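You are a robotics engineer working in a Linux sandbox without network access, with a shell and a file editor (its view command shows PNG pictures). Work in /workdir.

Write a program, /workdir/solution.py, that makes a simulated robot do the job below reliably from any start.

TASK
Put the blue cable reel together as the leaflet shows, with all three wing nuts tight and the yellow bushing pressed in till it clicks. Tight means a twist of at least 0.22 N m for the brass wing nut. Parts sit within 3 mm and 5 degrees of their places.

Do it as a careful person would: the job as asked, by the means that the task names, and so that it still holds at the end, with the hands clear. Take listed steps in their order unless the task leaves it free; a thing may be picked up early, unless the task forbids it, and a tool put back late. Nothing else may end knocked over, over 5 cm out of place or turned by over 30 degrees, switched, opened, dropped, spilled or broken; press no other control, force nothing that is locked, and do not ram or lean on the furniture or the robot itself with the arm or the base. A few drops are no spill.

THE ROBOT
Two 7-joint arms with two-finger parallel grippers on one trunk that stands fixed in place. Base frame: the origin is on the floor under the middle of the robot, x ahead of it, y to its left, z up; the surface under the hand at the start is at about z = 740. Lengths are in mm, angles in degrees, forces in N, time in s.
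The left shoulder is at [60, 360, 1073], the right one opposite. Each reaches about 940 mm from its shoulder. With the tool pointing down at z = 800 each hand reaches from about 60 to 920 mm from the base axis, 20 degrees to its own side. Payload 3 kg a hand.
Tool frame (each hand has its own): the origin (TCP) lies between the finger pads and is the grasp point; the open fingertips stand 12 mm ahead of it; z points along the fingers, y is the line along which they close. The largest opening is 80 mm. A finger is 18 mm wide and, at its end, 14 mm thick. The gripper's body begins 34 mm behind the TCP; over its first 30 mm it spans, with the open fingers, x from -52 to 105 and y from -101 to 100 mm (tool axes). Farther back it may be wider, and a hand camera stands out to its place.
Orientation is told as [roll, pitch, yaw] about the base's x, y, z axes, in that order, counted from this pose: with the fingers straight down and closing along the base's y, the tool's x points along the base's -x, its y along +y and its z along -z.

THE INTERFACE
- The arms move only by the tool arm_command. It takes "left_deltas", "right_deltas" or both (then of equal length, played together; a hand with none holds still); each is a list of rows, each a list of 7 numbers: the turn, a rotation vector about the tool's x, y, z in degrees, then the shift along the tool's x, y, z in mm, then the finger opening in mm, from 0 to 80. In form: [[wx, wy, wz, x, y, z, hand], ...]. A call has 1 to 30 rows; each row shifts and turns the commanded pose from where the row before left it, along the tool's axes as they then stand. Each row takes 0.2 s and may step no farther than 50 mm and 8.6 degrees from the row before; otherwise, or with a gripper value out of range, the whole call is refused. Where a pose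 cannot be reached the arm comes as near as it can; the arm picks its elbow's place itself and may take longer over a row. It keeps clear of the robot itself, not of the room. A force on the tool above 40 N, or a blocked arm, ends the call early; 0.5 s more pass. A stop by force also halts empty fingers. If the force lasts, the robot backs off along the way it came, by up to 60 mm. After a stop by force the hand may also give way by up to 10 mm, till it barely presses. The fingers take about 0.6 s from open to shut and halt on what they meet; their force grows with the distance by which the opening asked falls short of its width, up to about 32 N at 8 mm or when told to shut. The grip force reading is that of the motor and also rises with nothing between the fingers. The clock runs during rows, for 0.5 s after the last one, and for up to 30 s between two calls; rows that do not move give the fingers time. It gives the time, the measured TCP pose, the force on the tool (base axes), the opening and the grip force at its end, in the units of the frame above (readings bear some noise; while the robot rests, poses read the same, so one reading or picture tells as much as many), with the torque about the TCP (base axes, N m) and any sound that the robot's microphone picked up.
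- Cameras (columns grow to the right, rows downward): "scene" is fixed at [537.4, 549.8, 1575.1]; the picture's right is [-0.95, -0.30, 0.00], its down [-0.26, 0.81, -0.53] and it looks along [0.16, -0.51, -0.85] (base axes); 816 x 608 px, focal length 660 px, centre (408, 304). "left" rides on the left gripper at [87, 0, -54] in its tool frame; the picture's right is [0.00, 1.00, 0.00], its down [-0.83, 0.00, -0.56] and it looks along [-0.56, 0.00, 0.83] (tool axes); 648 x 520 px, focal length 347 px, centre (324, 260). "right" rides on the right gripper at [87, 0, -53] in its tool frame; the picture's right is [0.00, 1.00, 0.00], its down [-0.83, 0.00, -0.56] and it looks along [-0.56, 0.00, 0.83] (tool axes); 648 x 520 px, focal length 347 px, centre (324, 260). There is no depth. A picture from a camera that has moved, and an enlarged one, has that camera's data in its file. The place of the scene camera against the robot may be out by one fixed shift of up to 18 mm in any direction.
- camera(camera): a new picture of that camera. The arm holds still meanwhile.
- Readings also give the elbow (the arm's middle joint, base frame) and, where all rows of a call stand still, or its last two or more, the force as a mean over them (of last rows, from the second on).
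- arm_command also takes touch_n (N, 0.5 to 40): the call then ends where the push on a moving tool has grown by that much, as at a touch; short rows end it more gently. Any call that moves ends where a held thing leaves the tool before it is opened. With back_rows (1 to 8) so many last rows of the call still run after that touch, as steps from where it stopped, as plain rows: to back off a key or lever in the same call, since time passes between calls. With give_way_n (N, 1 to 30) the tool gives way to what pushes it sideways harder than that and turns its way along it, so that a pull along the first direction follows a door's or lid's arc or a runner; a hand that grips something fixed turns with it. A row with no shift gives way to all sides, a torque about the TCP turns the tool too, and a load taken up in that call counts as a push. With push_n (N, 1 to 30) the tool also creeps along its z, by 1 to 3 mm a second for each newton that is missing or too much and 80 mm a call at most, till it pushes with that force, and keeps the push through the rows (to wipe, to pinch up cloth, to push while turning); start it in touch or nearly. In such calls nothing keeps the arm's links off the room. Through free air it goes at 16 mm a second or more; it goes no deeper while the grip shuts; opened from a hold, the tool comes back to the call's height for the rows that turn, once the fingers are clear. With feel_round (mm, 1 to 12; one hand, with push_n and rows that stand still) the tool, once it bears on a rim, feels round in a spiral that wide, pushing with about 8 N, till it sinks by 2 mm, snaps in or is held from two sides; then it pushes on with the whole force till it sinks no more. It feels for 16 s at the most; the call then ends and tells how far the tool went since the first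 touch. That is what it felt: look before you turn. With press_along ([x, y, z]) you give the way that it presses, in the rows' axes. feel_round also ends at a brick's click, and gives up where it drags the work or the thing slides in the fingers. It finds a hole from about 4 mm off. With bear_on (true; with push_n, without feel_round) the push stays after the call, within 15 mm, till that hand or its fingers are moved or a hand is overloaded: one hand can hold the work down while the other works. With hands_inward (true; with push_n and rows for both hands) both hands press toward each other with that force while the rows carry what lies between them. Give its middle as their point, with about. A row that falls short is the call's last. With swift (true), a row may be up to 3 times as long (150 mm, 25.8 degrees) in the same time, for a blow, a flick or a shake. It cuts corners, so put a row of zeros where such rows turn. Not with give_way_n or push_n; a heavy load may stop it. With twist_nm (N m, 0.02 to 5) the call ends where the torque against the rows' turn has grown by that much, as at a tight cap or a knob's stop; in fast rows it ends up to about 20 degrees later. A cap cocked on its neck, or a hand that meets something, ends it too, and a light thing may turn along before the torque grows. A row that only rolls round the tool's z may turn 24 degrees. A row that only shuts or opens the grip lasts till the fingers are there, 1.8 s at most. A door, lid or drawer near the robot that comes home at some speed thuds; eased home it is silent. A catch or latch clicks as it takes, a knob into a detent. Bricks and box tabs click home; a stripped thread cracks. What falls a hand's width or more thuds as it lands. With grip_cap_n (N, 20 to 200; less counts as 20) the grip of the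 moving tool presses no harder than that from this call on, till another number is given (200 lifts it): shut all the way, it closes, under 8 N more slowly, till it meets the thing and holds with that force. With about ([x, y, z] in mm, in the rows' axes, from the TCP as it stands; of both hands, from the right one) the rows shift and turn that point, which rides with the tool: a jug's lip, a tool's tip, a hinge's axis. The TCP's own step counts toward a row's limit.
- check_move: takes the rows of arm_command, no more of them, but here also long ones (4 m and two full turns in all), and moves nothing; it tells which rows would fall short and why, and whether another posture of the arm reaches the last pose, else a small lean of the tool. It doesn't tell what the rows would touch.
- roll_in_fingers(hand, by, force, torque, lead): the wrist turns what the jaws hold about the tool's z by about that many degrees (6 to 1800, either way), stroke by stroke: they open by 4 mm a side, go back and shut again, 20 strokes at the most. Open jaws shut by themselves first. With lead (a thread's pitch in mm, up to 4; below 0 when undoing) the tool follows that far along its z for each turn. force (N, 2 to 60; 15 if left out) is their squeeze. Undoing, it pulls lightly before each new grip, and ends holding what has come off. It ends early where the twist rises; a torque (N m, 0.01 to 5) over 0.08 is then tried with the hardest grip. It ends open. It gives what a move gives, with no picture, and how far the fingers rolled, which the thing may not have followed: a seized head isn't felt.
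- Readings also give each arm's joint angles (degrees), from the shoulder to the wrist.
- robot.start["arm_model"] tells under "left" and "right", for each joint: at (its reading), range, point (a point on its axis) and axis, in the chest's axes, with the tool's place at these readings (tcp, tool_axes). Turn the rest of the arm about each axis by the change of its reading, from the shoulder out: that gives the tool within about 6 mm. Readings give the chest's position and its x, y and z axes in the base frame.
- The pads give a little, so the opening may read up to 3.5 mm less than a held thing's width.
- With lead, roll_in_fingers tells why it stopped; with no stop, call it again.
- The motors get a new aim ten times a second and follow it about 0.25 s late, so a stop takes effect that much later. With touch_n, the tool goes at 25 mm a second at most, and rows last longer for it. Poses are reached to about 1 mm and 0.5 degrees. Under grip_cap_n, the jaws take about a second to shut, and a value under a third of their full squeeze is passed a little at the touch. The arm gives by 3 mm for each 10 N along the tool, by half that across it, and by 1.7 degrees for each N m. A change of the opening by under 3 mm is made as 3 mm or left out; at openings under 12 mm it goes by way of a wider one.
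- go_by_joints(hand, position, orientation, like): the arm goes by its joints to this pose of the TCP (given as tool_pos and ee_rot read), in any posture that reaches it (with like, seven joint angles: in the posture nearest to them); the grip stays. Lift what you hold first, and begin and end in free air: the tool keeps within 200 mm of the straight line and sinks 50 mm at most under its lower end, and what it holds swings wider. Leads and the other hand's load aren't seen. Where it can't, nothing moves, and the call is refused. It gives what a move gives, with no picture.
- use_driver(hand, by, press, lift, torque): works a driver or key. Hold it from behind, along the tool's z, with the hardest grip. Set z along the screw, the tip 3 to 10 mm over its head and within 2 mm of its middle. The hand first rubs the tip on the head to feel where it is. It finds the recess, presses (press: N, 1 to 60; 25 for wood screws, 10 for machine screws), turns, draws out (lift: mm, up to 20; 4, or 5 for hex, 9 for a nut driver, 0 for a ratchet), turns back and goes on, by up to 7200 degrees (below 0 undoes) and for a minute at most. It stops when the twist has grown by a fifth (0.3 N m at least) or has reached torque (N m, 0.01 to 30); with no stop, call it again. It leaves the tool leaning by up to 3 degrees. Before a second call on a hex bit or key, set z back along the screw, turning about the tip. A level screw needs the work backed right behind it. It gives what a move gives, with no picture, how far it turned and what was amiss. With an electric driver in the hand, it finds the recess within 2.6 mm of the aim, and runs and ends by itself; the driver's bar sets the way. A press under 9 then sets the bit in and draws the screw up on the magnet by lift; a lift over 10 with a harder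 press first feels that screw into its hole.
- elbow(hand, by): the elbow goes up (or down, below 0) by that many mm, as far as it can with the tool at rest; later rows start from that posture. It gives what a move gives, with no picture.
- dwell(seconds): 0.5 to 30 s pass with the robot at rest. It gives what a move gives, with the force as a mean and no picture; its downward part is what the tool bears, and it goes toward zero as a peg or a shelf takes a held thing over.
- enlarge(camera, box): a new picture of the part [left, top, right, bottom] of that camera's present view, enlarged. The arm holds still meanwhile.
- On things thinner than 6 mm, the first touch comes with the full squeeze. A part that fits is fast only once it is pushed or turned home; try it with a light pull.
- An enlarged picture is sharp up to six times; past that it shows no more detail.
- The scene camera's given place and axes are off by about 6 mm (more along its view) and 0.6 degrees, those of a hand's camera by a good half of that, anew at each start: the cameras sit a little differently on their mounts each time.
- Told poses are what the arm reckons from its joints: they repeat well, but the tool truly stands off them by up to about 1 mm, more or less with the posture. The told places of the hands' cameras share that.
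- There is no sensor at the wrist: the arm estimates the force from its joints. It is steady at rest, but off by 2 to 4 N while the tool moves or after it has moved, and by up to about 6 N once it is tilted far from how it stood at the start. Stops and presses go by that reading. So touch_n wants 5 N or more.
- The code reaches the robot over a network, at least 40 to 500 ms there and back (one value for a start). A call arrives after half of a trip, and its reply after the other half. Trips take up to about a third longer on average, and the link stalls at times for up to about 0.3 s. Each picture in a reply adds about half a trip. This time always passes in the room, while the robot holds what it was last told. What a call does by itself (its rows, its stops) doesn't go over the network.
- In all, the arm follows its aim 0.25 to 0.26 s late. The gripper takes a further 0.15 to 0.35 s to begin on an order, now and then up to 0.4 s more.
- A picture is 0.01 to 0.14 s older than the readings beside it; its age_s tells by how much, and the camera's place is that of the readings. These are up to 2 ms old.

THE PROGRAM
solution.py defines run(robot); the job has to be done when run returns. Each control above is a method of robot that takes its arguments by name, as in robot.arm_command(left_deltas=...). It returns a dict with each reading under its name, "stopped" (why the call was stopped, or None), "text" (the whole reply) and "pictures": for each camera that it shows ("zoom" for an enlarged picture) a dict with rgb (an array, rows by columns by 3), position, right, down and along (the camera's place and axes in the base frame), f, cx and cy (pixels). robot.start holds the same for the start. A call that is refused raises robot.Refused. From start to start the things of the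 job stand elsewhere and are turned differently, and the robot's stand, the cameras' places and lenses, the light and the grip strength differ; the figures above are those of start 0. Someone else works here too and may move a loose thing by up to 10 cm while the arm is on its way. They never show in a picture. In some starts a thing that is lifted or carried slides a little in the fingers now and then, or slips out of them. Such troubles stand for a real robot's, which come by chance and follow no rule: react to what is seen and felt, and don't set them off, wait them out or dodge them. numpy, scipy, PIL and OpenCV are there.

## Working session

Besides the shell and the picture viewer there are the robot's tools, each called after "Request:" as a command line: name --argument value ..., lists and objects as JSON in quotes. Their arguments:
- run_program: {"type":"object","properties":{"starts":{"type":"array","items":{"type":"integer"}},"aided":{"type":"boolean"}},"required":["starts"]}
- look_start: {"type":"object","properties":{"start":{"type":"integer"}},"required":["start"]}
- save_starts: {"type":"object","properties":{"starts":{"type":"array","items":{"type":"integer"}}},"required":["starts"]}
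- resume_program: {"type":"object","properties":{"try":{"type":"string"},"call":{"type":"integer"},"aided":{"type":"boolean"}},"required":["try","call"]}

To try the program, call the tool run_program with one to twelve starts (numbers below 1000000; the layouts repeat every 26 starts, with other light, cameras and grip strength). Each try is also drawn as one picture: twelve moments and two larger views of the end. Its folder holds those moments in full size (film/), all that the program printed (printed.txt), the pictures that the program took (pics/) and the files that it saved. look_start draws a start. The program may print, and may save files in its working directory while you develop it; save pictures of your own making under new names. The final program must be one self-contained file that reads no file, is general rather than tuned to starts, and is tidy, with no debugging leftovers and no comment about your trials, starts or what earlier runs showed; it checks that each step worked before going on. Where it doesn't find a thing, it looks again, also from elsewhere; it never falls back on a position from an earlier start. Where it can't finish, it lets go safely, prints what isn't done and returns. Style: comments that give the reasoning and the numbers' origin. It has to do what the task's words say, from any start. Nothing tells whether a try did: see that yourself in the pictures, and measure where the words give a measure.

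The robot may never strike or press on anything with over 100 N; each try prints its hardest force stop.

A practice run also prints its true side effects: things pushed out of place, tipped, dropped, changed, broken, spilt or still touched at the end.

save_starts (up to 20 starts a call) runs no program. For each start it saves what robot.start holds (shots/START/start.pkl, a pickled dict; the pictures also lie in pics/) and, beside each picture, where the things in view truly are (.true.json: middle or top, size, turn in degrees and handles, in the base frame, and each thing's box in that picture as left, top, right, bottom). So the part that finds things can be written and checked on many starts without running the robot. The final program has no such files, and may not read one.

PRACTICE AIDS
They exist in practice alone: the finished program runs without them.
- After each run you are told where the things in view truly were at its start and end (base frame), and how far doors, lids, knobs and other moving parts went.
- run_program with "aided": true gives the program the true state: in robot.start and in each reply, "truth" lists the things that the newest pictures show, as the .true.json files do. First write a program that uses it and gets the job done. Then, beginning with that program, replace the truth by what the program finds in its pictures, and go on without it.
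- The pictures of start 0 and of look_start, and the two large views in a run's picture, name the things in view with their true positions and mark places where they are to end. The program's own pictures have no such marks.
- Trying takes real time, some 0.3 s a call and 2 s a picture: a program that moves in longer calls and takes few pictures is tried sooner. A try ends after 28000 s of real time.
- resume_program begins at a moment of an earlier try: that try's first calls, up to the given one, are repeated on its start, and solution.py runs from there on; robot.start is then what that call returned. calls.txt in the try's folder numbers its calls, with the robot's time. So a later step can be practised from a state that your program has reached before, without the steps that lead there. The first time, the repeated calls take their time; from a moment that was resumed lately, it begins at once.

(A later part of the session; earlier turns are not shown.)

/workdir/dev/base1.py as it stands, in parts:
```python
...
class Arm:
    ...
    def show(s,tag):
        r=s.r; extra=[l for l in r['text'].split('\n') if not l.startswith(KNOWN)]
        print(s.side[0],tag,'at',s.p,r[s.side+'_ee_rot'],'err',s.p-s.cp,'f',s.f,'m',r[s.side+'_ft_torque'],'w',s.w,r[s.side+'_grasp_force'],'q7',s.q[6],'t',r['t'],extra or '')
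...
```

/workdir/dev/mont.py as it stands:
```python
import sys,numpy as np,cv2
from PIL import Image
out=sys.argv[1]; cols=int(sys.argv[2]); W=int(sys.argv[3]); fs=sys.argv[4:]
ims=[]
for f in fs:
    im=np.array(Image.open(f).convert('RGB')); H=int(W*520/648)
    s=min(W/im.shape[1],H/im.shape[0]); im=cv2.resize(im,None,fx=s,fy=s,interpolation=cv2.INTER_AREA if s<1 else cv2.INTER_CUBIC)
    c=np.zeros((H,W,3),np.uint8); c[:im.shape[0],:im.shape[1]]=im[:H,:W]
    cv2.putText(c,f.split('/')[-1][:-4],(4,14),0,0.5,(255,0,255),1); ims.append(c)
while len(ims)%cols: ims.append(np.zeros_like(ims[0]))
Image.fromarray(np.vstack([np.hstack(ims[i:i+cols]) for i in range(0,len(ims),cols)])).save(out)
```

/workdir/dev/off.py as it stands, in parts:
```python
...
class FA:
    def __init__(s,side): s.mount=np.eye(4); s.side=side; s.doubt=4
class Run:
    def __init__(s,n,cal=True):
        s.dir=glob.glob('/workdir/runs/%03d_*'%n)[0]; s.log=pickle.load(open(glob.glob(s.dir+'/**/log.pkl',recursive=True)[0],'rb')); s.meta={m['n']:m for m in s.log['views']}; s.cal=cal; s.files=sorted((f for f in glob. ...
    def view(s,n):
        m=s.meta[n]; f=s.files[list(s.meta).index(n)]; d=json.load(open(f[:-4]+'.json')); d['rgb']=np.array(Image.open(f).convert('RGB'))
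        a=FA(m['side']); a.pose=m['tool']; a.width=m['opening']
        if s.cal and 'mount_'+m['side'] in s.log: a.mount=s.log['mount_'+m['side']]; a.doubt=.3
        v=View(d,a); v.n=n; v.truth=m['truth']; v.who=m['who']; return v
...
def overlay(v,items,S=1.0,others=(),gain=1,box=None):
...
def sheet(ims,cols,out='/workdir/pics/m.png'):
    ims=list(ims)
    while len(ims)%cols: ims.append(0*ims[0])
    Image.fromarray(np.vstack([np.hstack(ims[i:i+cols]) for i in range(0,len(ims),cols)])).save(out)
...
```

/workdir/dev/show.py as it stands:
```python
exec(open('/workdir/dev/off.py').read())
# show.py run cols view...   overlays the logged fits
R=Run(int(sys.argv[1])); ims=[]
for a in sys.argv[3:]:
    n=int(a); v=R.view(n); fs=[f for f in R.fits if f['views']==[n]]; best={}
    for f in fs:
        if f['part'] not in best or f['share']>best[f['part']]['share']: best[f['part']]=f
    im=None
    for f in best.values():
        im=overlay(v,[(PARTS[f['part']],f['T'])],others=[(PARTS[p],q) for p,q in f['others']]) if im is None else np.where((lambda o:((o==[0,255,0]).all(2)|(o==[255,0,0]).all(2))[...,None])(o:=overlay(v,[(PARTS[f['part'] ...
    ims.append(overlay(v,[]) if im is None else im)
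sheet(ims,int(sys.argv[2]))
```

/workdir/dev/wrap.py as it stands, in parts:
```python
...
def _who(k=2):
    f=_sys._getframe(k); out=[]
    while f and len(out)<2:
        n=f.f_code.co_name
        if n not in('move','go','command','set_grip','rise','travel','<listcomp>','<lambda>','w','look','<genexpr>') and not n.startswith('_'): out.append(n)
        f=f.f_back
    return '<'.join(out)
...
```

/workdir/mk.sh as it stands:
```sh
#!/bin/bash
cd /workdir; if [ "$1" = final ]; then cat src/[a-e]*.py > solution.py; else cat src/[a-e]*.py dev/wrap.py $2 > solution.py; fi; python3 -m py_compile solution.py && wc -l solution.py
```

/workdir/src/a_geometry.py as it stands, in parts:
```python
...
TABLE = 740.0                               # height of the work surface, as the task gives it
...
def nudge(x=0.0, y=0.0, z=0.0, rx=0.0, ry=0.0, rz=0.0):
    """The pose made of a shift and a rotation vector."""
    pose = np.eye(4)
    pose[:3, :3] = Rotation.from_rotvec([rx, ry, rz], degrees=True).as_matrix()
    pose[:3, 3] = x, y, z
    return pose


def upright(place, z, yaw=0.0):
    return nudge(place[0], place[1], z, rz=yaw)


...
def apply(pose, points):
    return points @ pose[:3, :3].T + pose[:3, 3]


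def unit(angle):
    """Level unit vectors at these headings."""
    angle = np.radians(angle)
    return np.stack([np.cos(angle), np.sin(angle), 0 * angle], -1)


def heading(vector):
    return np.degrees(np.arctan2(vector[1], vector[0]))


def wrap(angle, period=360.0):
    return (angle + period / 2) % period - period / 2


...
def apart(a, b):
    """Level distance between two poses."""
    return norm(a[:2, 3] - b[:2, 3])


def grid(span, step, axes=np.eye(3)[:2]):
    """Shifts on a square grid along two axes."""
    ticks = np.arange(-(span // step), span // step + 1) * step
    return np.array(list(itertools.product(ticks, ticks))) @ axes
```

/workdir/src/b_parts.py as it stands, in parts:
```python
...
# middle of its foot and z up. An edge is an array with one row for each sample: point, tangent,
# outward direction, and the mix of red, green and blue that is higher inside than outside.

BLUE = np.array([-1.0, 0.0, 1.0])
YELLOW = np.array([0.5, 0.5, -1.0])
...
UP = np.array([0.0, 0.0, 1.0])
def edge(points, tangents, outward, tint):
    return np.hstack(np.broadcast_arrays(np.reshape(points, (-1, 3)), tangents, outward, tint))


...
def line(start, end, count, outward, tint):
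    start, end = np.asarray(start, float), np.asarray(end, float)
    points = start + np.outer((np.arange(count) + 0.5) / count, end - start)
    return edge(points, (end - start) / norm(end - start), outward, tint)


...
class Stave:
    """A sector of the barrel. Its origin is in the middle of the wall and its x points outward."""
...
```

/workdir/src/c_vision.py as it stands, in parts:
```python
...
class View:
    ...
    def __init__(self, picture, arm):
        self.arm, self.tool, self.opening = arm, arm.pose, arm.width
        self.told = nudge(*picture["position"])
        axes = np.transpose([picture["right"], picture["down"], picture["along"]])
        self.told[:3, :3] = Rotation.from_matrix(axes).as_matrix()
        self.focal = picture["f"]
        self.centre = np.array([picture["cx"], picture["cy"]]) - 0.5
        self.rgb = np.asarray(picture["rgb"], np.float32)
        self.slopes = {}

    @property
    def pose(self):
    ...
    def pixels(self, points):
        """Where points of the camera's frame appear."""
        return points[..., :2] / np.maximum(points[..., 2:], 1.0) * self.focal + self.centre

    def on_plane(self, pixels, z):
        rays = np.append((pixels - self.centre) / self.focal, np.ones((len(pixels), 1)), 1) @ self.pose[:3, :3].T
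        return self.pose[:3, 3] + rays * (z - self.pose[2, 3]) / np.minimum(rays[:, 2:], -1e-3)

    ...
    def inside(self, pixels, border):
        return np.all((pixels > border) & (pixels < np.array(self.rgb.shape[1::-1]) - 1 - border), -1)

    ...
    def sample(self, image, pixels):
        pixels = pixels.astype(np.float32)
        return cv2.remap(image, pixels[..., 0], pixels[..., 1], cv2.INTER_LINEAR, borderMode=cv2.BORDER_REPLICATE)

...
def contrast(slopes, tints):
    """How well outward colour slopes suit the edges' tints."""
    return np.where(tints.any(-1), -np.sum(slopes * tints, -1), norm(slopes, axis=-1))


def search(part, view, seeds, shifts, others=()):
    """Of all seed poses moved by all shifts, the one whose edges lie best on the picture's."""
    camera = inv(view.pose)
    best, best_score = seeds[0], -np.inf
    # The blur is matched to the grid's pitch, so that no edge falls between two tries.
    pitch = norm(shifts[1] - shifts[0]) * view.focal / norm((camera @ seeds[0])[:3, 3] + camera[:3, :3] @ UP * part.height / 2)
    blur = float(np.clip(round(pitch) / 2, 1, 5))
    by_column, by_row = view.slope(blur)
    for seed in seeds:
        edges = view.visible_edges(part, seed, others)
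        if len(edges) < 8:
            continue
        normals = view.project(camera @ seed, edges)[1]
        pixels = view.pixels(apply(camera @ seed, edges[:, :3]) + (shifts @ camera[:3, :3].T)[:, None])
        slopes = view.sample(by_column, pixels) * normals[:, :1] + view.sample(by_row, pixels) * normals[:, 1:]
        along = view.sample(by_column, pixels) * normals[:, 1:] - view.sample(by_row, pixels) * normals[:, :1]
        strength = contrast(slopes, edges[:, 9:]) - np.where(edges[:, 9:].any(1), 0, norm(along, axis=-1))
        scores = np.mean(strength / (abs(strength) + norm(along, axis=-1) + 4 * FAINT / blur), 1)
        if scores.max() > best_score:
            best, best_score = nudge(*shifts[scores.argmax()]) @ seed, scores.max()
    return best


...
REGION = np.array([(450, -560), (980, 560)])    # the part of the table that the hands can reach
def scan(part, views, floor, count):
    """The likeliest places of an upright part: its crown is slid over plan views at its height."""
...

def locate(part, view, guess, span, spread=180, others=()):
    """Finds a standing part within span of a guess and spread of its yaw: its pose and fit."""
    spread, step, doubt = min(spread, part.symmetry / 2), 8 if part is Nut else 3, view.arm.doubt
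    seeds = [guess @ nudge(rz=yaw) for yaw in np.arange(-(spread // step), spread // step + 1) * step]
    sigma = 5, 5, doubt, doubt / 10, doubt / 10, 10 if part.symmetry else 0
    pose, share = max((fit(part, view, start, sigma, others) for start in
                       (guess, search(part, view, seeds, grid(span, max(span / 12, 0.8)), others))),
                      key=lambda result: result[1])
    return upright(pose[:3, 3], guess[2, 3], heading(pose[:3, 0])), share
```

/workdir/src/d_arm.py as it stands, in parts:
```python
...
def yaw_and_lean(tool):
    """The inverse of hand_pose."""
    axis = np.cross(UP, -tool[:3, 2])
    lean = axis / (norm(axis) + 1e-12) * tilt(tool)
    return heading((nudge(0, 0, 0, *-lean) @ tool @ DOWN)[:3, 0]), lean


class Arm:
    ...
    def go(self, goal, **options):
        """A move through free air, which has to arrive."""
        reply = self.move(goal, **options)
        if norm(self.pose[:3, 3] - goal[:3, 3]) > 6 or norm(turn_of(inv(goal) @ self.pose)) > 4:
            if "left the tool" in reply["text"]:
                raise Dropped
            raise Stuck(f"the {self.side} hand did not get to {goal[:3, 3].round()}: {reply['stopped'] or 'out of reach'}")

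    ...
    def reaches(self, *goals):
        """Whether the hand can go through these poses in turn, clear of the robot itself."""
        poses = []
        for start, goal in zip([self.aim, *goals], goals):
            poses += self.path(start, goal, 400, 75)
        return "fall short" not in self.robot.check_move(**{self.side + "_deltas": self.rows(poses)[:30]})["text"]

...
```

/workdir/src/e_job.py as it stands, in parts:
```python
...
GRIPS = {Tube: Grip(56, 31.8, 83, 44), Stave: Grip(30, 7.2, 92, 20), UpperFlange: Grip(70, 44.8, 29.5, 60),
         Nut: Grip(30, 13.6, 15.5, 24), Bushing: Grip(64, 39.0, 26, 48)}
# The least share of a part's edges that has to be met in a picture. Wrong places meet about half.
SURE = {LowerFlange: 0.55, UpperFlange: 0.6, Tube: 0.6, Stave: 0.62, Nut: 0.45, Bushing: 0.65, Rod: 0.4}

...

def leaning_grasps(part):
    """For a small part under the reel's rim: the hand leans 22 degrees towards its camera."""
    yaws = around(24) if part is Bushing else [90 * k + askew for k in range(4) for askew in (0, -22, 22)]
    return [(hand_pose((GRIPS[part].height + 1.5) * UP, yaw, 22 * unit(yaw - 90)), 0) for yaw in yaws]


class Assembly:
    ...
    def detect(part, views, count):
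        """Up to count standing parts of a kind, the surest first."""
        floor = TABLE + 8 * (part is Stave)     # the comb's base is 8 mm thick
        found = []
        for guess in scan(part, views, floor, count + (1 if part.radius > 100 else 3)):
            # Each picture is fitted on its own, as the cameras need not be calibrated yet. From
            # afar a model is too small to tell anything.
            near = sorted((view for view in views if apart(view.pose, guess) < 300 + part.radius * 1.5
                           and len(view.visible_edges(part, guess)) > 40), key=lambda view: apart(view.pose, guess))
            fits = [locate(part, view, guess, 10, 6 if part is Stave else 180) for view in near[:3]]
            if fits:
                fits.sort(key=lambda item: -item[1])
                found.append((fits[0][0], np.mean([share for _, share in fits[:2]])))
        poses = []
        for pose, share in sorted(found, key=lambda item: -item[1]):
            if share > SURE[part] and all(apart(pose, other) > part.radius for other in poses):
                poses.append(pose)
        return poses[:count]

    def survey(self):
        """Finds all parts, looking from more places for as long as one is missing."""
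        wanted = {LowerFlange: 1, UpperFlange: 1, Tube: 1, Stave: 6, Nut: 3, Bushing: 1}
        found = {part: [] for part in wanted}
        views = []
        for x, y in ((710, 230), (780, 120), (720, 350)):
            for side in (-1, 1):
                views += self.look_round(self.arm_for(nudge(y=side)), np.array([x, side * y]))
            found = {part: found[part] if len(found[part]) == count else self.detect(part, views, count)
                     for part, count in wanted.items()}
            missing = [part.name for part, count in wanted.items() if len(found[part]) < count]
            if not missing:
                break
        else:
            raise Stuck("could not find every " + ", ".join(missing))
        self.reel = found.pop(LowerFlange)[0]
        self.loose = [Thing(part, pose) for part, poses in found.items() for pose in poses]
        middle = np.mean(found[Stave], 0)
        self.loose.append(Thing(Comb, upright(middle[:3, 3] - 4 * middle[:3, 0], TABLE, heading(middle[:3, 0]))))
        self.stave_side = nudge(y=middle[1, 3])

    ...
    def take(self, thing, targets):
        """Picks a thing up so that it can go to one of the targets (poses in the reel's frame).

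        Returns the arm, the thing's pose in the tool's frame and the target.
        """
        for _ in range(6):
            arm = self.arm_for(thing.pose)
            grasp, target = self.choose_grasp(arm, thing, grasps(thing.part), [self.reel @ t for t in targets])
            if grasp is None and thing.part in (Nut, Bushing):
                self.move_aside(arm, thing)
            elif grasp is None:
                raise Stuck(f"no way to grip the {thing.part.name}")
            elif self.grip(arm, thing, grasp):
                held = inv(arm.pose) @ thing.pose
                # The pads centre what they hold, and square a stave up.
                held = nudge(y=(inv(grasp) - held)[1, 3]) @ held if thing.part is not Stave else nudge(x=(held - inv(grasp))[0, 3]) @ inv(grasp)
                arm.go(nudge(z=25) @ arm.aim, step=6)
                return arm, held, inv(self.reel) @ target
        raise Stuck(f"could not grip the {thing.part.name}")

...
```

```bash
cd /workdir; ls runs/022_start3/pics | head -20; ls runs/022_start3; python3 dev/mont.py pics/m.png 2 648 $(ls runs/022_start3/pics/*.png | grep -v "000_" | head -4); grep -v "<detect" runs/022_start4/printed.txt | sed -n '195,275p' | cut -c1-200 | grep -v "take \[.* 97[45]"
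```

```text
000_left.json
000_left.png
000_right.json
000_right.png
000_scene.json
000_scene.png
002_right.json
002_right.png
004_right.json
004_right.png
007_left.json
007_left.png
009_left.json
009_left.png
012_right.json
012_right.png
014_right.json
014_right.png
018_left.json
018_left.png
calls.txt
film
film.png
log.pkl
pics
printed.txt
solution.py
188 l grip<take [857.4 272.7 875.2] y92.8 l3.0 f [0.3 0.8 1.5] m-0.03 w 30.4 q7 101 t310 
    fit locate<grip stave [189] 0.85 [857.9 273.8 748. ] y2.2 t0.0 ERR [ 0.  -0.3  0.5] y0.2 truetilt 0 
190 l grip<take [858.4 274.3 861.5] y92.3 l3.1 f [0.7 0.1 0.3] m0.03 w 30.4 q7 101 t311 
191 l grip<take [857.8 273.8 839.9] y92.3 l3.0 f [-0.8 -0.8  0.1] m0.04 w 30.4 q7 101 t313 
192 l grip<take [857.6 273.8 840.1] y92.3 l2.9 f [-1.3 -0.7  1.2] m0.02 w 7.5 q7 101 t315 
193 l take<put_in [857.9 274.1 865.1] y92.3 l3.0 f [ 1.2 -0.7 -0.1] m-0.05 w 7.5 q7 100 t316 
194 l aim_at<put_in [858.6 274.2 969.3] y92.3 l3.0 f [0.8 0.1 0.6] m0.03 w 7.5 q7 101 t317 
195 l aim_at<put_in [607.2  19.1 971. ] y-107.8 l3.1 f [-0.9  0.4  0.8] m0.09 w 7.5 q7 -58 t323 
    fit see_held<aim_at stave [196] 0.37 [607.8  17.5 878.1] y162.5 t0.5 ERR [ 2.2 -1.5 -1.3] y-0.5 truetilt 3 inhand [-1.2  6.1 92.7] [-0.6  0.1 -0.3]
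    fit see_held<aim_at stave [196] 0.31 [603.6  11.  875.6] y162.8 t2.1 ERR [-0.7 -6.7 -4. ] y-0.2 truetilt 3 inhand [-8.6  4.2 95.4] [ 0.5  0.1 -0.5]
    fit locate<see_reel lower flange [196] 0.94 [676.   -4.4 739.9] y12.1 t0.0 ERR [ 0.  -0.4 -0.1] y0.1 truetilt 0 
197 l aim_at<put_in [607.8  17.5 970.9] y-108.3 l3.1 f [-0.4  0.4  0.3] m0.09 w 7.5 q7 -59 t325 
198 l aim_at<put_in [608.3  17.5 862.8] y-108.3 l3.1 f [-1.5  0.2  0.9] m0.01 w 7.5 q7 -55 t330 
    fit see_held<aim_at stave [199] 0.40 [608.2  16.8 770.7] y162.4 t0.0 ERR [ 1.9 -0.3 -0.8] y0.4 truetilt 3 inhand [-0.5  5.1 91.9] [-0.1  0.  -0.8]
    fit see_held<aim_at stave [199] 0.40 [603.6   7.9 766.5] y161.4 t2.3 ERR [-1.6 -7.7 -5.1] y-0.6 truetilt 3 inhand [-10.4   3.8  96.2] [ 0.6 -0.1  0.4]
    fit see_reel<aim_at lower flange [199] 0.82 [675.8  -4.6 740.3] y12.2 t0.0 ERR [-0.2 -0.6  0.3] y0.2 truetilt 0 
200 l lower<put_in [607.7  17.8 856.3] y-108.7 l3.1 f [-0.4  0.8  0.8] m0.08 w 7.5 q7 -55 t331 
201 l lower<put_in [607.7  17.9 851.9] y-108.7 l3.1 f [ 0.4  0.5 -0.5] m0.07 w 7.5 q7 -55 t333 
202 l lower<put_in [607.7  17.7 848.7] y-108.7 l3.1 f [-0.2  0.6  0.9] m0.07 w 7.5 q7 -55 t334 stopped in row 4 (left hand): the force on the tool changed by as much as was asked; the commanded pose n
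203 l put_in<fit_staves [607.7  17.6 860.9] y-108.8 l3.1 f [0.7 0.1 0.3] m-0.15 w 7.5 q7 -55 t335 
204 l aim_at<put_in [607.2  18.2 970.2] y-108.7 l3.2 f [ 0.1  1.4 -0.3] m0.01 w 7.5 q7 -59 t336 
205 l aim_at<put_in [608.2  17.3 969.9] y-108.3 l3.2 f [ 0.6  0.4 -0.4] m0.01 w 7.5 q7 -59 t337 
    fit see_held<aim_at stave [206] 0.35 [608.4  16.3 877.7] y162.5 t0.1 ERR [ 2.3 -0.8 -0.8] y0.5 truetilt 3 inhand [-0.7  5.7 92. ] [ 0.1 -0.1 -0. ]
    fit see_held<aim_at stave [206] 0.44 [600.   -2.4 883.1] y160.7 t11.2 ERR [ -2.8 -11.2   3.7] y-1.3 truetilt 3 inhand [-21.2   3.2  86.8] [0.4 1.  2.3]
    fit locate<see_reel lower flange [206] 0.88 [676.1  -4.5 740. ] y12.1 t0.0 ERR [ 0.1 -0.5  0. ] y0.1 truetilt 0 
207 l aim_at<put_in [610.4  21.  967.5] y-106.8 l11.3 f [ 0.  -0.3  0.1] m0.08 w 7.5 q7 -53 t339 
208 l aim_at<put_in [609.4  21.1 859.2] y-106.8 l11.2 f [-0.8  0.2  0.6] m0.05 w 7.5 q7 -47 t344 
    fit see_held<aim_at stave [209] 0.53 [607.3  18.2 768.8] y161.9 t0.9 ERR [ -2.9 -11.8   0.3] y-2.1 truetilt 11 inhand [-20.6   2.4  88.1] [0.4 0.9 0.1]
    fit see_held<aim_at stave [209] 0.57 [607.1  16.3 767.7] y161.8 t0.4 ERR [ -3.1 -13.2  -0.8] y-2.2 truetilt 11 inhand [-22.6   2.8  88.8] [0.2 0.4 0.2]
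    fit see_reel<aim_at lower flange [209] 0.87 [676.   -4.6 740.3] y12.1 t0.0 ERR [-0.  -0.6  0.3] y0.1 truetilt 0 
210 l lower<put_in [610.2  21.3 855. ] y-106.4 l10.3 f [-0.4 -0.1  0.1] m-0.03 w 7.5 q7 -47 t345 
211 l lower<put_in [610.7  21.  853.3] y-106.5 l10.4 f [-1.4  1.7  5.2] m-0.03 w 7.2 q7 -47 t347 
212 l lower<put_in [610.3  20.6 853.4] y-106.4 l10.5 f [-0.7  1.2  0.6] m-0.03 w 7.2 q7 -47 t348 stopped in row 2 (left hand): the force on the tool changed by as much as was asked; the commanded pose
213 l put_in<fit_staves [610.4  21.4 864.9] y-106.4 l10.6 f [-0.6  0.4 -0.3] m-0.09 w 7.2 q7 -47 t349 
214 l aim_at<put_in [610.   21.1 968.6] y-106.4 l10.6 f [-0.2  0.1 -1. ] m-0.01 w 7.2 q7 -53 t350 
215 l aim_at<put_in [610.5  22.1 968.5] y-106.4 l10.6 f [-0.7  0.   1.6] m0.01 w 7.2 q7 -53 t351 
    fit see_held<aim_at stave [216] 0.58 [608.5  18.8 877.6] y161.6 t0.8 ERR [ -2.9 -12.1   0.1] y-2.4 truetilt 10 inhand [-20.1   1.8  88.7] [0.1 0.6 0.6]
    fit see_held<aim_at stave [216] 0.61 [608.3  18.8 876.6] y161.2 t1.1 ERR [ -3.2 -12.4  -0.9] y-2.8 truetilt 10 inhand [-20.4   1.6  89.7] [0.1 0.9 1. ]
    fit locate<see_reel lower flange [216] 0.94 [676.1  -4.7 739.9] y12.1 t0.0 ERR [ 0.1 -0.7 -0.1] y0.1 truetilt 0 
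217 l aim_at<put_in [610.6  22.4 968.5] y-105.9 l9.9 f [-0.1  0.8  1. ] m0.00 w 7.2 q7 -53 t352 
218 l aim_at<put_in [610.4  22.9 860.2] y-105.9 l9.9 f [ 0.  -0.5 -0.2] m0.02 w 7.5 q7 -47 t358 
    fit see_held<aim_at stave [219] 0.46 [608.2  21.5 769.1] y161.8 t1.7 ERR [ -2.2 -10.1  -0.4] y-2.2 truetilt 10 inhand [-17.2   1.3  89.4] [0.2 1.5 0.4]
    fit see_reel<aim_at lower flange [219] 0.89 [676.1  -4.7 740.2] y12.2 t0.0 ERR [ 0.1 -0.7  0.2] y0.2 truetilt 0 
220 l lower<put_in [611.   21.1 855.9] y-105.6 l7.8 f [0.4 0.5 0.4] m0.13 w 7.5 q7 -48 t359 
221 l lower<put_in [610.1  20.8 852.5] y-105.7 l7.9 f [-1.2  0.1  4.6] m-0.04 w 7.2 q7 -47 t360 
222 l lower<put_in [610.2  20.6 852.5] y-105.7 l7.9 f [-0.9  0.8  1.6] m0.00 w 7.2 q7 -47 t362 stopped in row 3 (left hand): the force on the tool changed by as much as was asked; the commanded pose n
223 l put_in<fit_staves [610.3  21.1 864.2] y-105.6 l7.8 f [-0.1  0.2  0.1] m-0.09 w 7.2 q7 -48 t363 
224 l aim_at<put_in [610.   21.2 969. ] y-105.3 l8.2 f [1.  0.4 0.3] m-0.06 w 7.2 q7 -53 t364 
225 l aim_at<put_in [609.9  20.7 968.6] y-105.3 l8.3 f [0.4 0.2 0.8] m-0.08 w 7.2 q7 -53 t365 
    fit see_held<aim_at stave [226] 0.51 [607.5  18.7 877.3] y162.4 t1.0 ERR [-2.7 -9.3 -0.2] y-2.6 truetilt 8 inhand [-15.4   0.7  90. ] [0.3 0.9 0. ]
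    fit see_held<aim_at stave [226] 0.52 [607.1  14.8 877.8] y162.3 t1.2 ERR [ -3.  -11.4   0.3] y-2.7 truetilt 8 inhand [-19.1   1.4  89. ] [-0.2  0.8  0.2]
    fit locate<see_reel lower flange [226] 0.91 [676.   -4.5 739.9] y12.1 t0.0 ERR [-0.  -0.5 -0.1] y0.1 truetilt 0 
227 l aim_at<put_in [610.   20.7 969.4] y-105.2 l7.8 f [ 0.4  0.1 -0.8] m-0.03 w 7.2 q7 -53 t366 
228 l aim_at<put_in [610.2  21.2 861.7] y-105.2 l7.8 f [0.1 0.9 0.3] m0.10 w 7.5 q7 -48 t371 
    fit see_held<aim_at stave [229] 0.64 [607.6  20.1 770.3] y162.5 t1.6 ERR [-2.3 -8.4 -0.3] y-2.5 truetilt 8 inhand [-14.   -0.1  90.4] [ 0.7  0.9 -0. ]
    fit see_held<aim_at stave [229] 0.62 [607.9  20.4 770.6] y162.7 t1.6 ERR [-2.2 -8.1  0.1] y-2.3 truetilt 8 inhand [-13.6   0.   90.1] [ 0.7  0.9 -0.2]
    fit see_reel<aim_at lower flange [229] 0.87 [675.9  -4.7 740.2] y12.2 t0.0 ERR [-0.1 -0.7  0.2] y0.2 truetilt 0 
230 l lower<put_in [609.8  20.5 856.5] y-105.6 l6.3 f [ 0.2 -0.2  0.7] m0.06 w 7.5 q7 -48 t373 
231 l lower<put_in [610.2  20.7 851.7] y-105.6 l6.3 f [-1.   1.   2.4] m-0.01 w 7.2 q7 -47 t374 
232 l lower<put_in [610.3  20.7 851.7] y-105.6 l6.3 f [0.4 0.  1. ] m0.02 w 7.2 q7 -47 t375 stopped in row 3 (left hand): the force on the tool changed by as much as was asked; the commanded pose now 
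233 l put_in<fit_staves [610.   20.8 863.3] y-105.6 l6.3 f [-0.5  0.5  1.4] m-0.04 w 7.2 q7 -48 t376 
234 l aim_at<put_in [610.4  21.7 969.3] y-105.5 l6.3 f [-0.6  1.4 -0.6] m0.01 w 7.2 q7 -53 t377 
235 l aim_at<put_in [610.1  20.3 969.5] y-105.6 l6.7 f [-1.   1.4  0.2] m-0.04 w 7.2 q7 -53 t379 
    fit see_held<aim_at stave [236] 0.56 [609.3  19.4 878.6] y163.0 t1.4 ERR [-1.5 -6.8  0.1] y-2.0 truetilt 7 inhand [-11.7   0.4  90.2] [-0.2  1.  -0.9]
    fit see_held<aim_at stave [236] 0.78 [610.9  28.7 873.6] y163.8 t9.1 ERR [-0.7 -3.8 -5.6] y-1.2 truetilt 7 inhand [-3.  -0.4 96.2] [ 0.6  0.7 -1.6]
    fit locate<see_reel lower flange [236] 0.88 [676.1  -4.7 740. ] y12.2 t0.0 ERR [ 0.1 -0.7  0. ] y0.2 truetilt 0 
237 l aim_at<put_in [610.4  23.4 973.9] y-107.1 l2.0 f [0.3 0.3 0.4] m0.02 w 7.5 q7 -59 t380 
238 l aim_at<put_in [610.7  23.1 866.2] y-107.1 l2.3 f [-1.  -0.8  1.1] m0.10 w 7.5 q7 -55 t386 
    fit see_held<aim_at stave [239] 0.69 [608.9  17.  771. ] y162.4 t0.8 ERR [-1.3 -3.6 -3.5] y-0.6 truetilt 2 inhand [-2.6 -0.3 95.3] [-0.1 -0.9 -0.2]
    fit see_held<aim_at stave [239] 0.75 [609.2  17.6 773.2] y162.9 t2.1 ERR [-0.6 -1.8 -1.3] y-0.1 truetilt 2 inhand [-1.9 -0.2 93.2] [-0.  -0.2 -0.7]
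    fit see_reel<aim_at lower flange [239] 0.91 [676.   -4.5 740.4] y12.2 t0.0 ERR [ 0.  -0.5  0.4] y0.2 truetilt 0 
240 l lower<put_in [608.1  19.3 858. ] y-107.5 l0.4 f [ 0.1  0.7 -0.6] m0.09 w 7.5 q7 -53 t387 
241 l lower<put_in [608.2  19.7 853. ] y-107.5 l0.4 f [ 0.4 -0.5  1.4] m0.15 w 7.5 q7 -53 t388 
242 l lower<put_in [608.7  18.9 839.6] y-107.7 l0.1 f [-0.3 -0.8  2.6] m0.02 w 7.5 q7 -53 t390 stopped in row 6 (left hand): the force on the tool changed by as much as was asked; the commanded pose n
243 l is_seated<put_in [608.7  19.  839.6] y-107.7 l0.1 f [-0.1 -0.2  2.2] m0.09 w 20.3 q7 -53 t392 
244 l is_seated<put_in [608.7  19.3 879.6] y-107.7 l0.1 f [-0.3  0.5  0.4] m0.13 w 20.3 q7 -55 t394 
    fit is_seated<put_in stave [245] 0.85 [608.1  18.3 746.5] y161.9 t0.5 ERR [-0.3 -0.3 -1. ] y-0.1 truetilt 0 
246 l park<arm_for [608.2  19.5 975.4] y-107.7 l0.0 f [ 0.1  0.  -0.7] m0.06 w 20.3 q7 -59 t395 
247 l park<arm_for [480.6 400.6 999.2] y0.0 l0.2 f [ 0.3  0.1 -0.5] m0.02 w 20.3 q7 -16 t399 
```

View /workdir/pics/m.png

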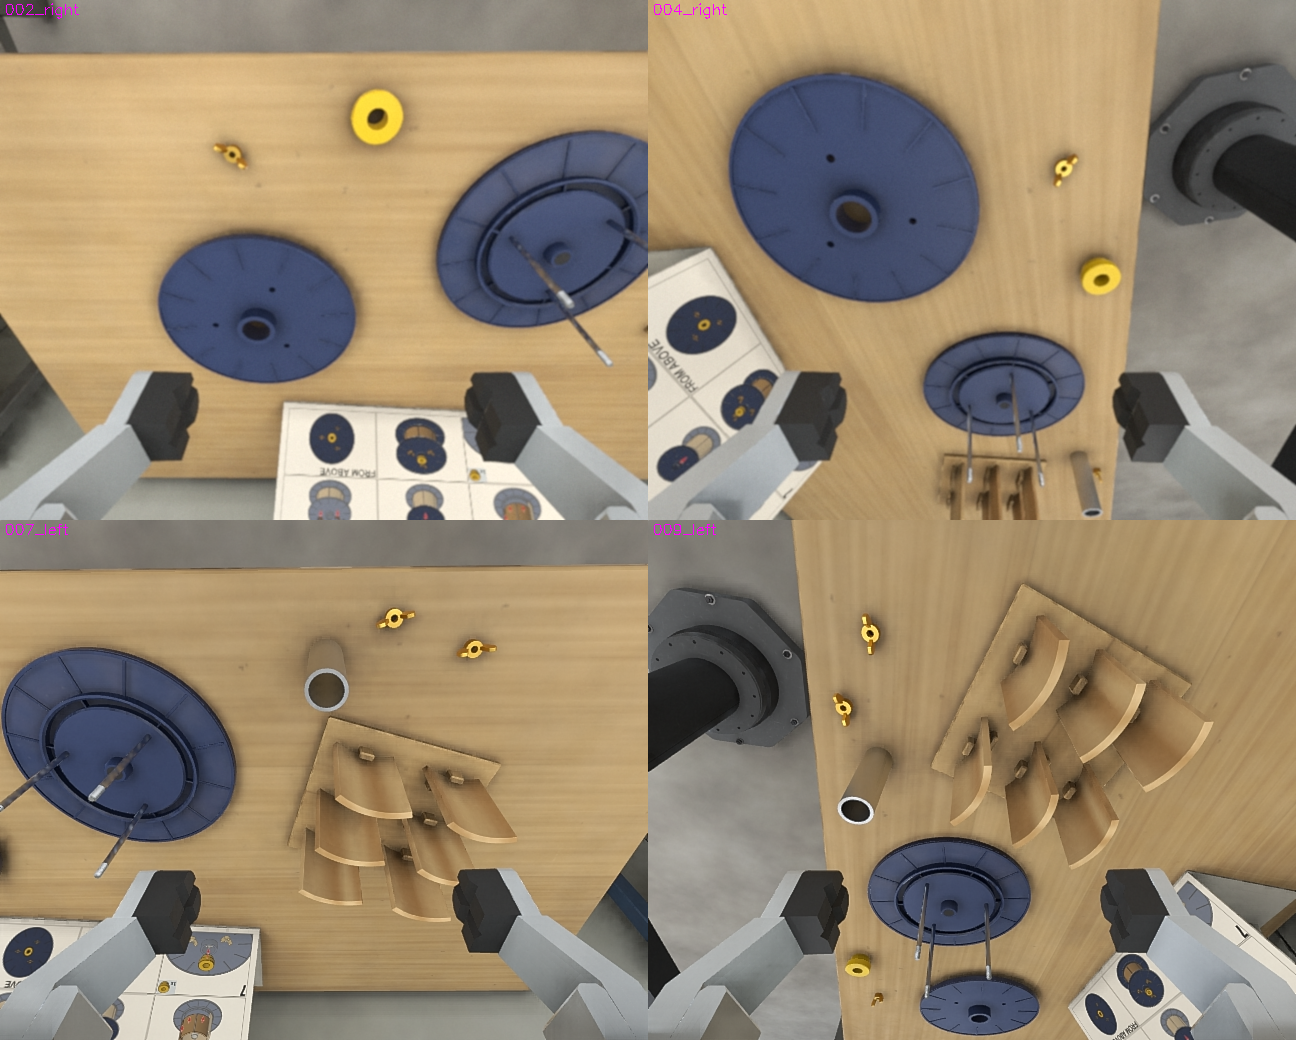

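```bash
cd /workdir; cat > dev/c1.py <<'E'
import glob,sys,numpy as np,cv2
from PIL import Image
fs=sorted(glob.glob('shots/*/pics/*left.png'),key=lambda f:int(f.split('/')[1]))[:12]
ims=[]
for f in fs:
    a=cv2.GaussianBlur(np.array(Image.open(f).convert('RGB')).astype(np.float32),(0,0),0.8)
    r=(a[...,2]+8)/(a[...,0]+8)
    wood=(r<0.85)&(a[...,0]>70)
    q=r/np.median(r[wood])
    g=np.clip((1-q)*2*255,0,255).astype(np.uint8)
    im=cv2.applyColorMap(g,cv2.COLORMAP_JET)[...,::-1]
    ims.append(cv2.resize(im,(432,347)))
Image.fromarray(np.vstack([np.hstack(ims[i:i+4]) for i in range(0,12,4)])).save('pics/m.png')
E
python3 dev/c1.py
```

```text
(no output)
```

View /workdir/pics/m.png

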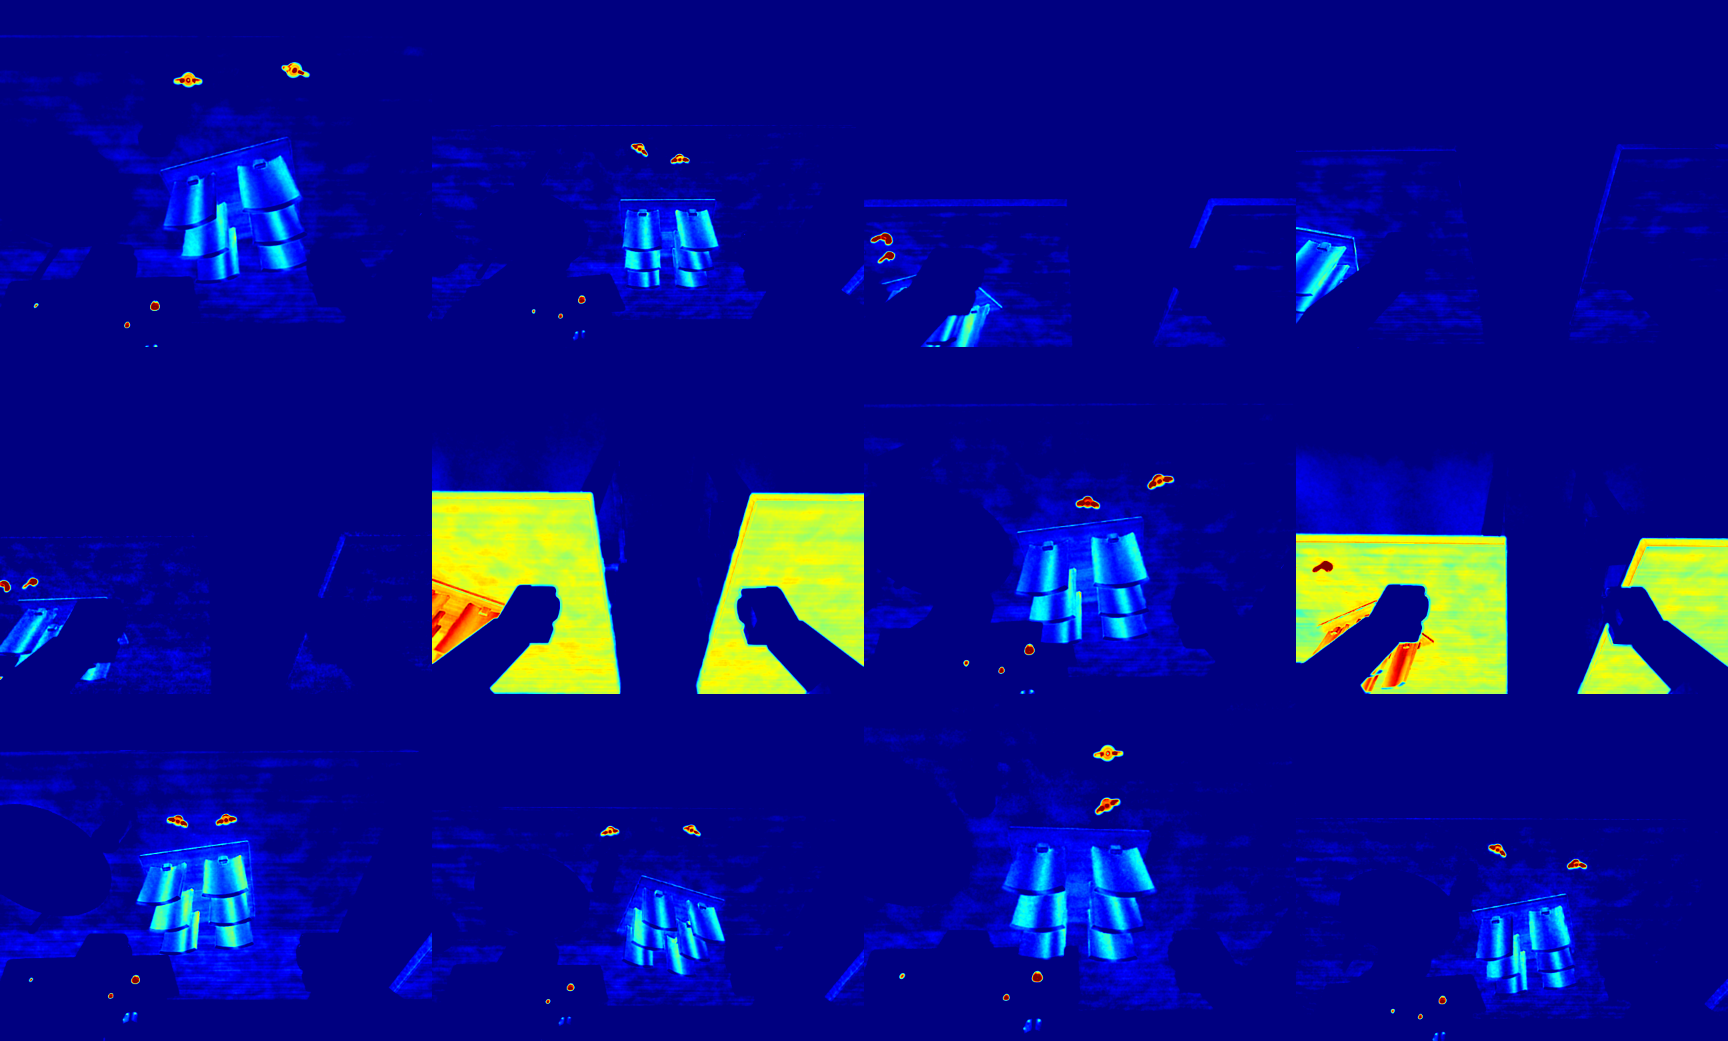

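```bash
cd /workdir; cat > dev/ed.py <<'E'
def sub(f,a,b,n=1):
    f='/workdir/'+f; s=open(f).read()
    assert s.count(a)>=1,('missing',a[:60]); assert n==0 or s.count(a)==n,('count',s.count(a),a[:60])
    open(f,'w').write(s.replace(a,b))
def between(f,a,b,new):
    f='/workdir/'+f; s=open(f).read(); i=s.index(a); j=s.index(b,i) if b else len(s)
    open(f,'w').write(s[:i]+new+s[j:])
A,B,C,D,E='src/a_geometry.py','src/b_parts.py','src/c_vision.py','src/d_arm.py','src/e_job.py'
E
cat > /tmp/e.py <<'EOF'
exec(open('/workdir/dev/ed.py').read())
between(B,'BLUE = np','UP = np','''BLUE = np.array([-1.0, 0.0, 1.0, 0.0])
YELLOW = np.array([0.0, 0.0, 0.0, 1.0])     # brass and the bushing are warmer than wood, also in shade
PALE = np.array([0.0, 0.0, 1.0, 0.0])       # bare steel has more blue than wood or the flanges
LIGHT = np.array([0.5, 0.5, 0.5, 0.0])
ANY = np.zeros(4)                           # for edges whose contrast depends on the background
''')
sub(B,'mix of red, green and blue that','mix of red, green, blue and warmth that')
sub(C,'''        self.rgb = np.asarray(picture["rgb"], np.float32)
''','''        rgb = np.asarray(picture["rgb"], np.float32)
        # Warmth is red against blue whatever the brightness, on about the scale of the other three.
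        self.rgb = np.dstack([rgb, 150 * (rgb[..., 0] - rgb[..., 2]) / (rgb[..., 0] + rgb[..., 2] + 16)])
''')
sub(C,'norm(slopes, axis=-1))','norm(slopes[..., :3], axis=-1))')
sub(C,'''        along = view.sample(by_column, pixels) * normals[:, 1:] - view.sample(by_row, pixels) * normals[:, :1]
''','''        along = (view.sample(by_column, pixels) * normals[:, 1:] - view.sample(by_row, pixels) * normals[:, :1])[..., :3]
''')
sub(C,'''def locate(part, view,''','''def yellow_spots(view, part):
    """Places on the table where the picture has a yellow patch of about the part's size."""
    warmth = cv2.GaussianBlur(view.rgb[..., 3], (0, 0), 1)
    table = view.pixels(apply(inv(view.pose), grid(200, 8) + (750, view.pose[1, 3], TABLE)))
    # Measured against the table's warmth, the staves' shade is up to 25 higher and brass 30 to 80.
    table = view.sample(warmth, table[None, view.inside(table, 0)])
    _, _, stats, middles = cv2.connectedComponentsWithStats(np.uint8(warmth > np.median(table[table > 10]) + 28))
    places = view.on_plane(middles, TABLE + part.height / 2)
    sizes = np.sqrt(stats[:, cv2.CC_STAT_AREA]) * norm(places - view.pose[:3, 3], axis=1) / view.focal
    return [upright(place, TABLE) for place, size in zip(places, sizes / part.radius)
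            if 0.6 < size < 2.4 and np.all((place[:2] > REGION[0]) & (place[:2] < REGION[1]))]


def locate(part, view,''')
sub(E,'''        for guess in scan(part, views, floor, count + (1 if part.radius > 100 else 3)):
''','''        if part in (Nut, Bushing):
            guesses = distinct([spot for view in views for spot in yellow_spots(view, part)], 10)
        else:
            guesses = scan(part, views, floor, count + (1 if part.radius > 100 else 3))
        for guess in guesses:
''')
between(E,'        poses = []\n        for pose, share in sorted(found','    def survey','''        found.sort(key=lambda item: -item[1])
        return distinct([pose for pose, share in found if share > SURE[part]], part.radius)[:count]

''')
sub(A,'def grid(','''def distinct(poses, distance):
    """The poses, less those that lie within the distance of an earlier one."""
    kept = []
    for pose in poses:
        if all(apart(pose, other) > distance for other in kept):
            kept.append(pose)
    return kept


def grid(''')
between(E,'                held = inv(arm.pose) @ thing.pose\n','                arm.go(nudge(z=25)','''                held = squared(thing.part, inv(arm.pose) @ thing.pose)
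''')
sub(E,'return arm, held, inv(self.reel) @ target','return arm, held, None if target is None else inv(self.reel) @ target')
sub(E,'def leaning_grasps','''def squared(part, held):
    """A part's pose in the tool's frame once the pads have centred it and turned it flat to them."""
    middle = apply(held, min(GRIPS[part].height, part.height) * UP)
    held = nudge(*-middle) @ held
    held = nudge(rx=np.degrees(np.arcsin(held[1, 2])) * np.sign(held[2, 2])) @ held
    if part is Stave:
        # Its wall ends up square to the pads where they hold it, so its axis lies on their line.
        held = nudge(rz=-wrap(heading(apply(held, Stave.axis + Stave.height * UP) + middle * (1, 0, 0)) - 90, 180)) @ held
        return nudge(middle[0], -apply(held, apply(inv(held), -middle * (1, 0, 0)))[1], middle[2]) @ held
    return nudge(middle[0], 0, middle[2]) @ held


def leaning_grasps''')
EOF
echo
```

```text
(no output)
```

```bash
cd /workdir; python3 - <<'EOF'
s=open('/tmp/e.py').read()
i=s.index("sub(E,'def leaning_grasps'")
s=s[:i]+'''sub(E,'def leaning_grasps',"""def squared(part, held):
    \\"\\"\\"A part's pose in the tool's frame once the pads have centred it and turned it flat to them.\\"\\"\\"
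    tcp = inv(held)[:3, 3]
    if part is Stave:
        normal = unit(heading(tcp - Stave.axis))
        middle = Stave.axis + norm(Stave.axis) * normal + tcp[2] * UP
    else:
        normal, middle = unit(heading(held[1, :3])), tcp[2] * UP
    normal = held[:3, :3] @ normal
    held = nudge(0, 0, 0, *np.degrees(np.cross(normal, (0, np.sign(normal[1]), 0)))) @ held
    return nudge(y=-apply(held, middle)[1]) @ held


def leaning_grasps""")
W='dev/wrap.py'
sub(W,"_S=dict(","""_LOG=open('log.txt','w'); _print=print
def _log(*a): _print(*a,file=_LOG,flush=True)
def print(*a): _print(*a); _log(*a)
_S=dict(""")
sub(W,"print(_S['n']","_log(_S['n']",0)
sub(W,"    print('    fit'","    if 'detect' not in who: _log('    fit'")
sub(W,"print('    CAL'","_log('    CAL'")
sub(W,"except Exception: _tb.print_exc(file=_sys.stdout)","except Exception: print(_tb.format_exc()[-700:])")
sub(W,"    y,l=yaw_and_lean(s.pose)\\n","    y,l=yaw_and_lean(s.pose)\\n    if 'thud' in r['text'] or 'left the tool' in r['text']: _print('DROP',_S['n'],_who(),s.pose[:3,3])\\n    extra=[e.replace('the force on the tool changed by as much as was asked','touch').replace('; the commanded pose is now the measured one','') for e in extra]\\n")
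sub('dev/off.py','np.clip(v.rgb*gain','np.clip(v.rgb[...,:3]*gain')
'''
exec(s)
EOF
cat > dev/t4.py <<'E'
exec(open('/workdir/dev/off.py').read())
for a in sys.argv[1:]:
  n,st=a.split(':'); R=Run(int(n),cal=False,start=st); vs=[R.view(n) for n in list(R.meta)[:4]]; items=[]
  _l=locate
  def locate(*a):
    r=_l0(*a); print('%.2f'%r[1],end=' '); return r
  _l0=globals().get('_l0',_l)
  for part,c in {LowerFlange: 1, UpperFlange: 1, Tube: 1, Stave: 6, Nut: 3, Bushing: 1}.items():
    t=time.time(); f=Assembly.detect(part,vs,c); items+=[(part,p) for p in f]; print(part.name,len(f),'%.1fs'%(time.time()-t))
sheet([overlay(v,items) for v in vs],2)
E
python3 - <<'EOF'
exec(open('/workdir/dev/ed.py').read())
sub('dev/off.py',"def __init__(s,n,cal=True):","def __init__(s,n,cal=True,start=''):")
sub('dev/off.py',"glob.glob('/workdir/runs/%03d_*'%n)[0]","glob.glob('/workdir/runs/%03d_start%s'%(n,start or '*'))[0]")
sub('dev/show.py',"R=Run(int(sys.argv[1]))","R=Run(int(sys.argv[1].split(':')[0]),start=(sys.argv[1]+':').split(':')[1])")
EOF
./mk.sh; python3 dev/t4.py 22:3 22:4 21:0
```

```text
1300 solution.pyTraceback (most recent call last):
  File "/workdir/dev/t4.py", line 1, in <module>
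    exec(open('/workdir/dev/off.py').read())
    ~~~~^^^^^^^^^^^^^^^^^^^^^^^^^^^^^^^^^^^^
  File "<string>", line 3, in <module>
  File "<string>", line 160, in <module>
  File "<string>", line 163, in LowerFlange
  File "<string>", line 111, in arc
  File "<string>", line 107, in edge
    shape = _broadcast_shape(*args)
    b = np.broadcast(*args[:32])
ValueError: shape mismatch: objects cannot be broadcast to a single shape.  Mismatch is between arg 0 with shape (180, 3) and arg 3 with shape (4,).
```

```bash
cd /workdir; python3 - <<'EOF'
exec(open('/workdir/dev/ed.py').read())
sub(B,"    return np.hstack(np.broadcast_arrays(np.reshape(points, (-1, 3)), tangents, outward, tint))","    columns = np.broadcast_arrays(np.reshape(points, (-1, 3)), tangents, outward)\n    return np.hstack([*columns, np.tile(tint, (len(columns[0]), 1))])")
EOF
./mk.sh; python3 dev/t4.py 22:3 22:4 21:0
```

```text
1301 solution.py
0.89 0.88 0.85 0.29 0.28 lower flange 1 4.5s
0.94 0.97 0.40 0.42 0.56 upper flange 1 2.9s
0.90 1.00 0.08 0.14 0.17 1.00 axle tube 1 0.5s
0.88 0.84 0.88 0.80 0.90 0.70 0.97 0.93 0.94 0.89 0.97 0.92 0.44 0.33 stave 6 5.5s
0.81 0.67 0.78 0.80 0.78 0.80 0.19 0.19 0.35 0.32 wing nut 3 2.0s
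0.60 0.83 0.26 0.23 0.24 0.22 0.20 0.22 0.33 0.05 bushing 1 0.2s
0.86 0.92 0.90 0.28 0.30 lower flange 1 4.0s
0.46 0.46 0.56 1.00 0.99 upper flange 1 2.8s
0.79 1.00 0.38 0.12 0.07 0.35 axle tube 1 0.5s
0.82 0.76 0.88 0.49 0.88 0.92 0.82 0.62 0.90 0.85 0.89 0.46 0.31 stave 6 5.4s
0.80 0.81 0.23 0.30 0.61 0.59 0.88 0.68 0.85 0.68 wing nut 3 1.9s
0.69 0.87 0.27 0.37 0.24 0.11 0.24 0.14 0.35 0.19 0.24 0.19 bushing 1 0.2s
0.88 0.86 0.89 0.25 0.24 lower flange 1 4.1s
0.46 0.47 0.55 1.00 1.00 upper flange 1 2.7s
0.86 0.98 0.09 0.99 0.35 0.11 axle tube 1 0.5s
0.95 0.73 0.93 0.96 0.86 0.83 0.89 0.73 0.89 0.73 0.93 0.56 0.43 0.35 0.22 stave 6 5.3s
0.67 0.91 0.29 0.27 0.73 0.58 0.67 0.65 0.69 0.67 0.31 0.24 0.38 0.94 wing nut 3 3.0s
0.88 0.88 0.22 0.27 0.20 0.16 0.30 0.19 0.26 0.29 0.88 0.87 0.10 0.27 0.20 0.24 bushing 1 0.4s
```

```bash
cd /workdir; sed -i 's/UpperFlange: 0.6, Tube: 0.6, Stave: 0.62, Nut: 0.45, Bushing: 0.65/UpperFlange: 0.65, Tube: 0.6, Stave: 0.62, Nut: 0.45, Bushing: 0.5/' src/e_job.py; ./mk.sh
```

```text
1301 solution.py
```

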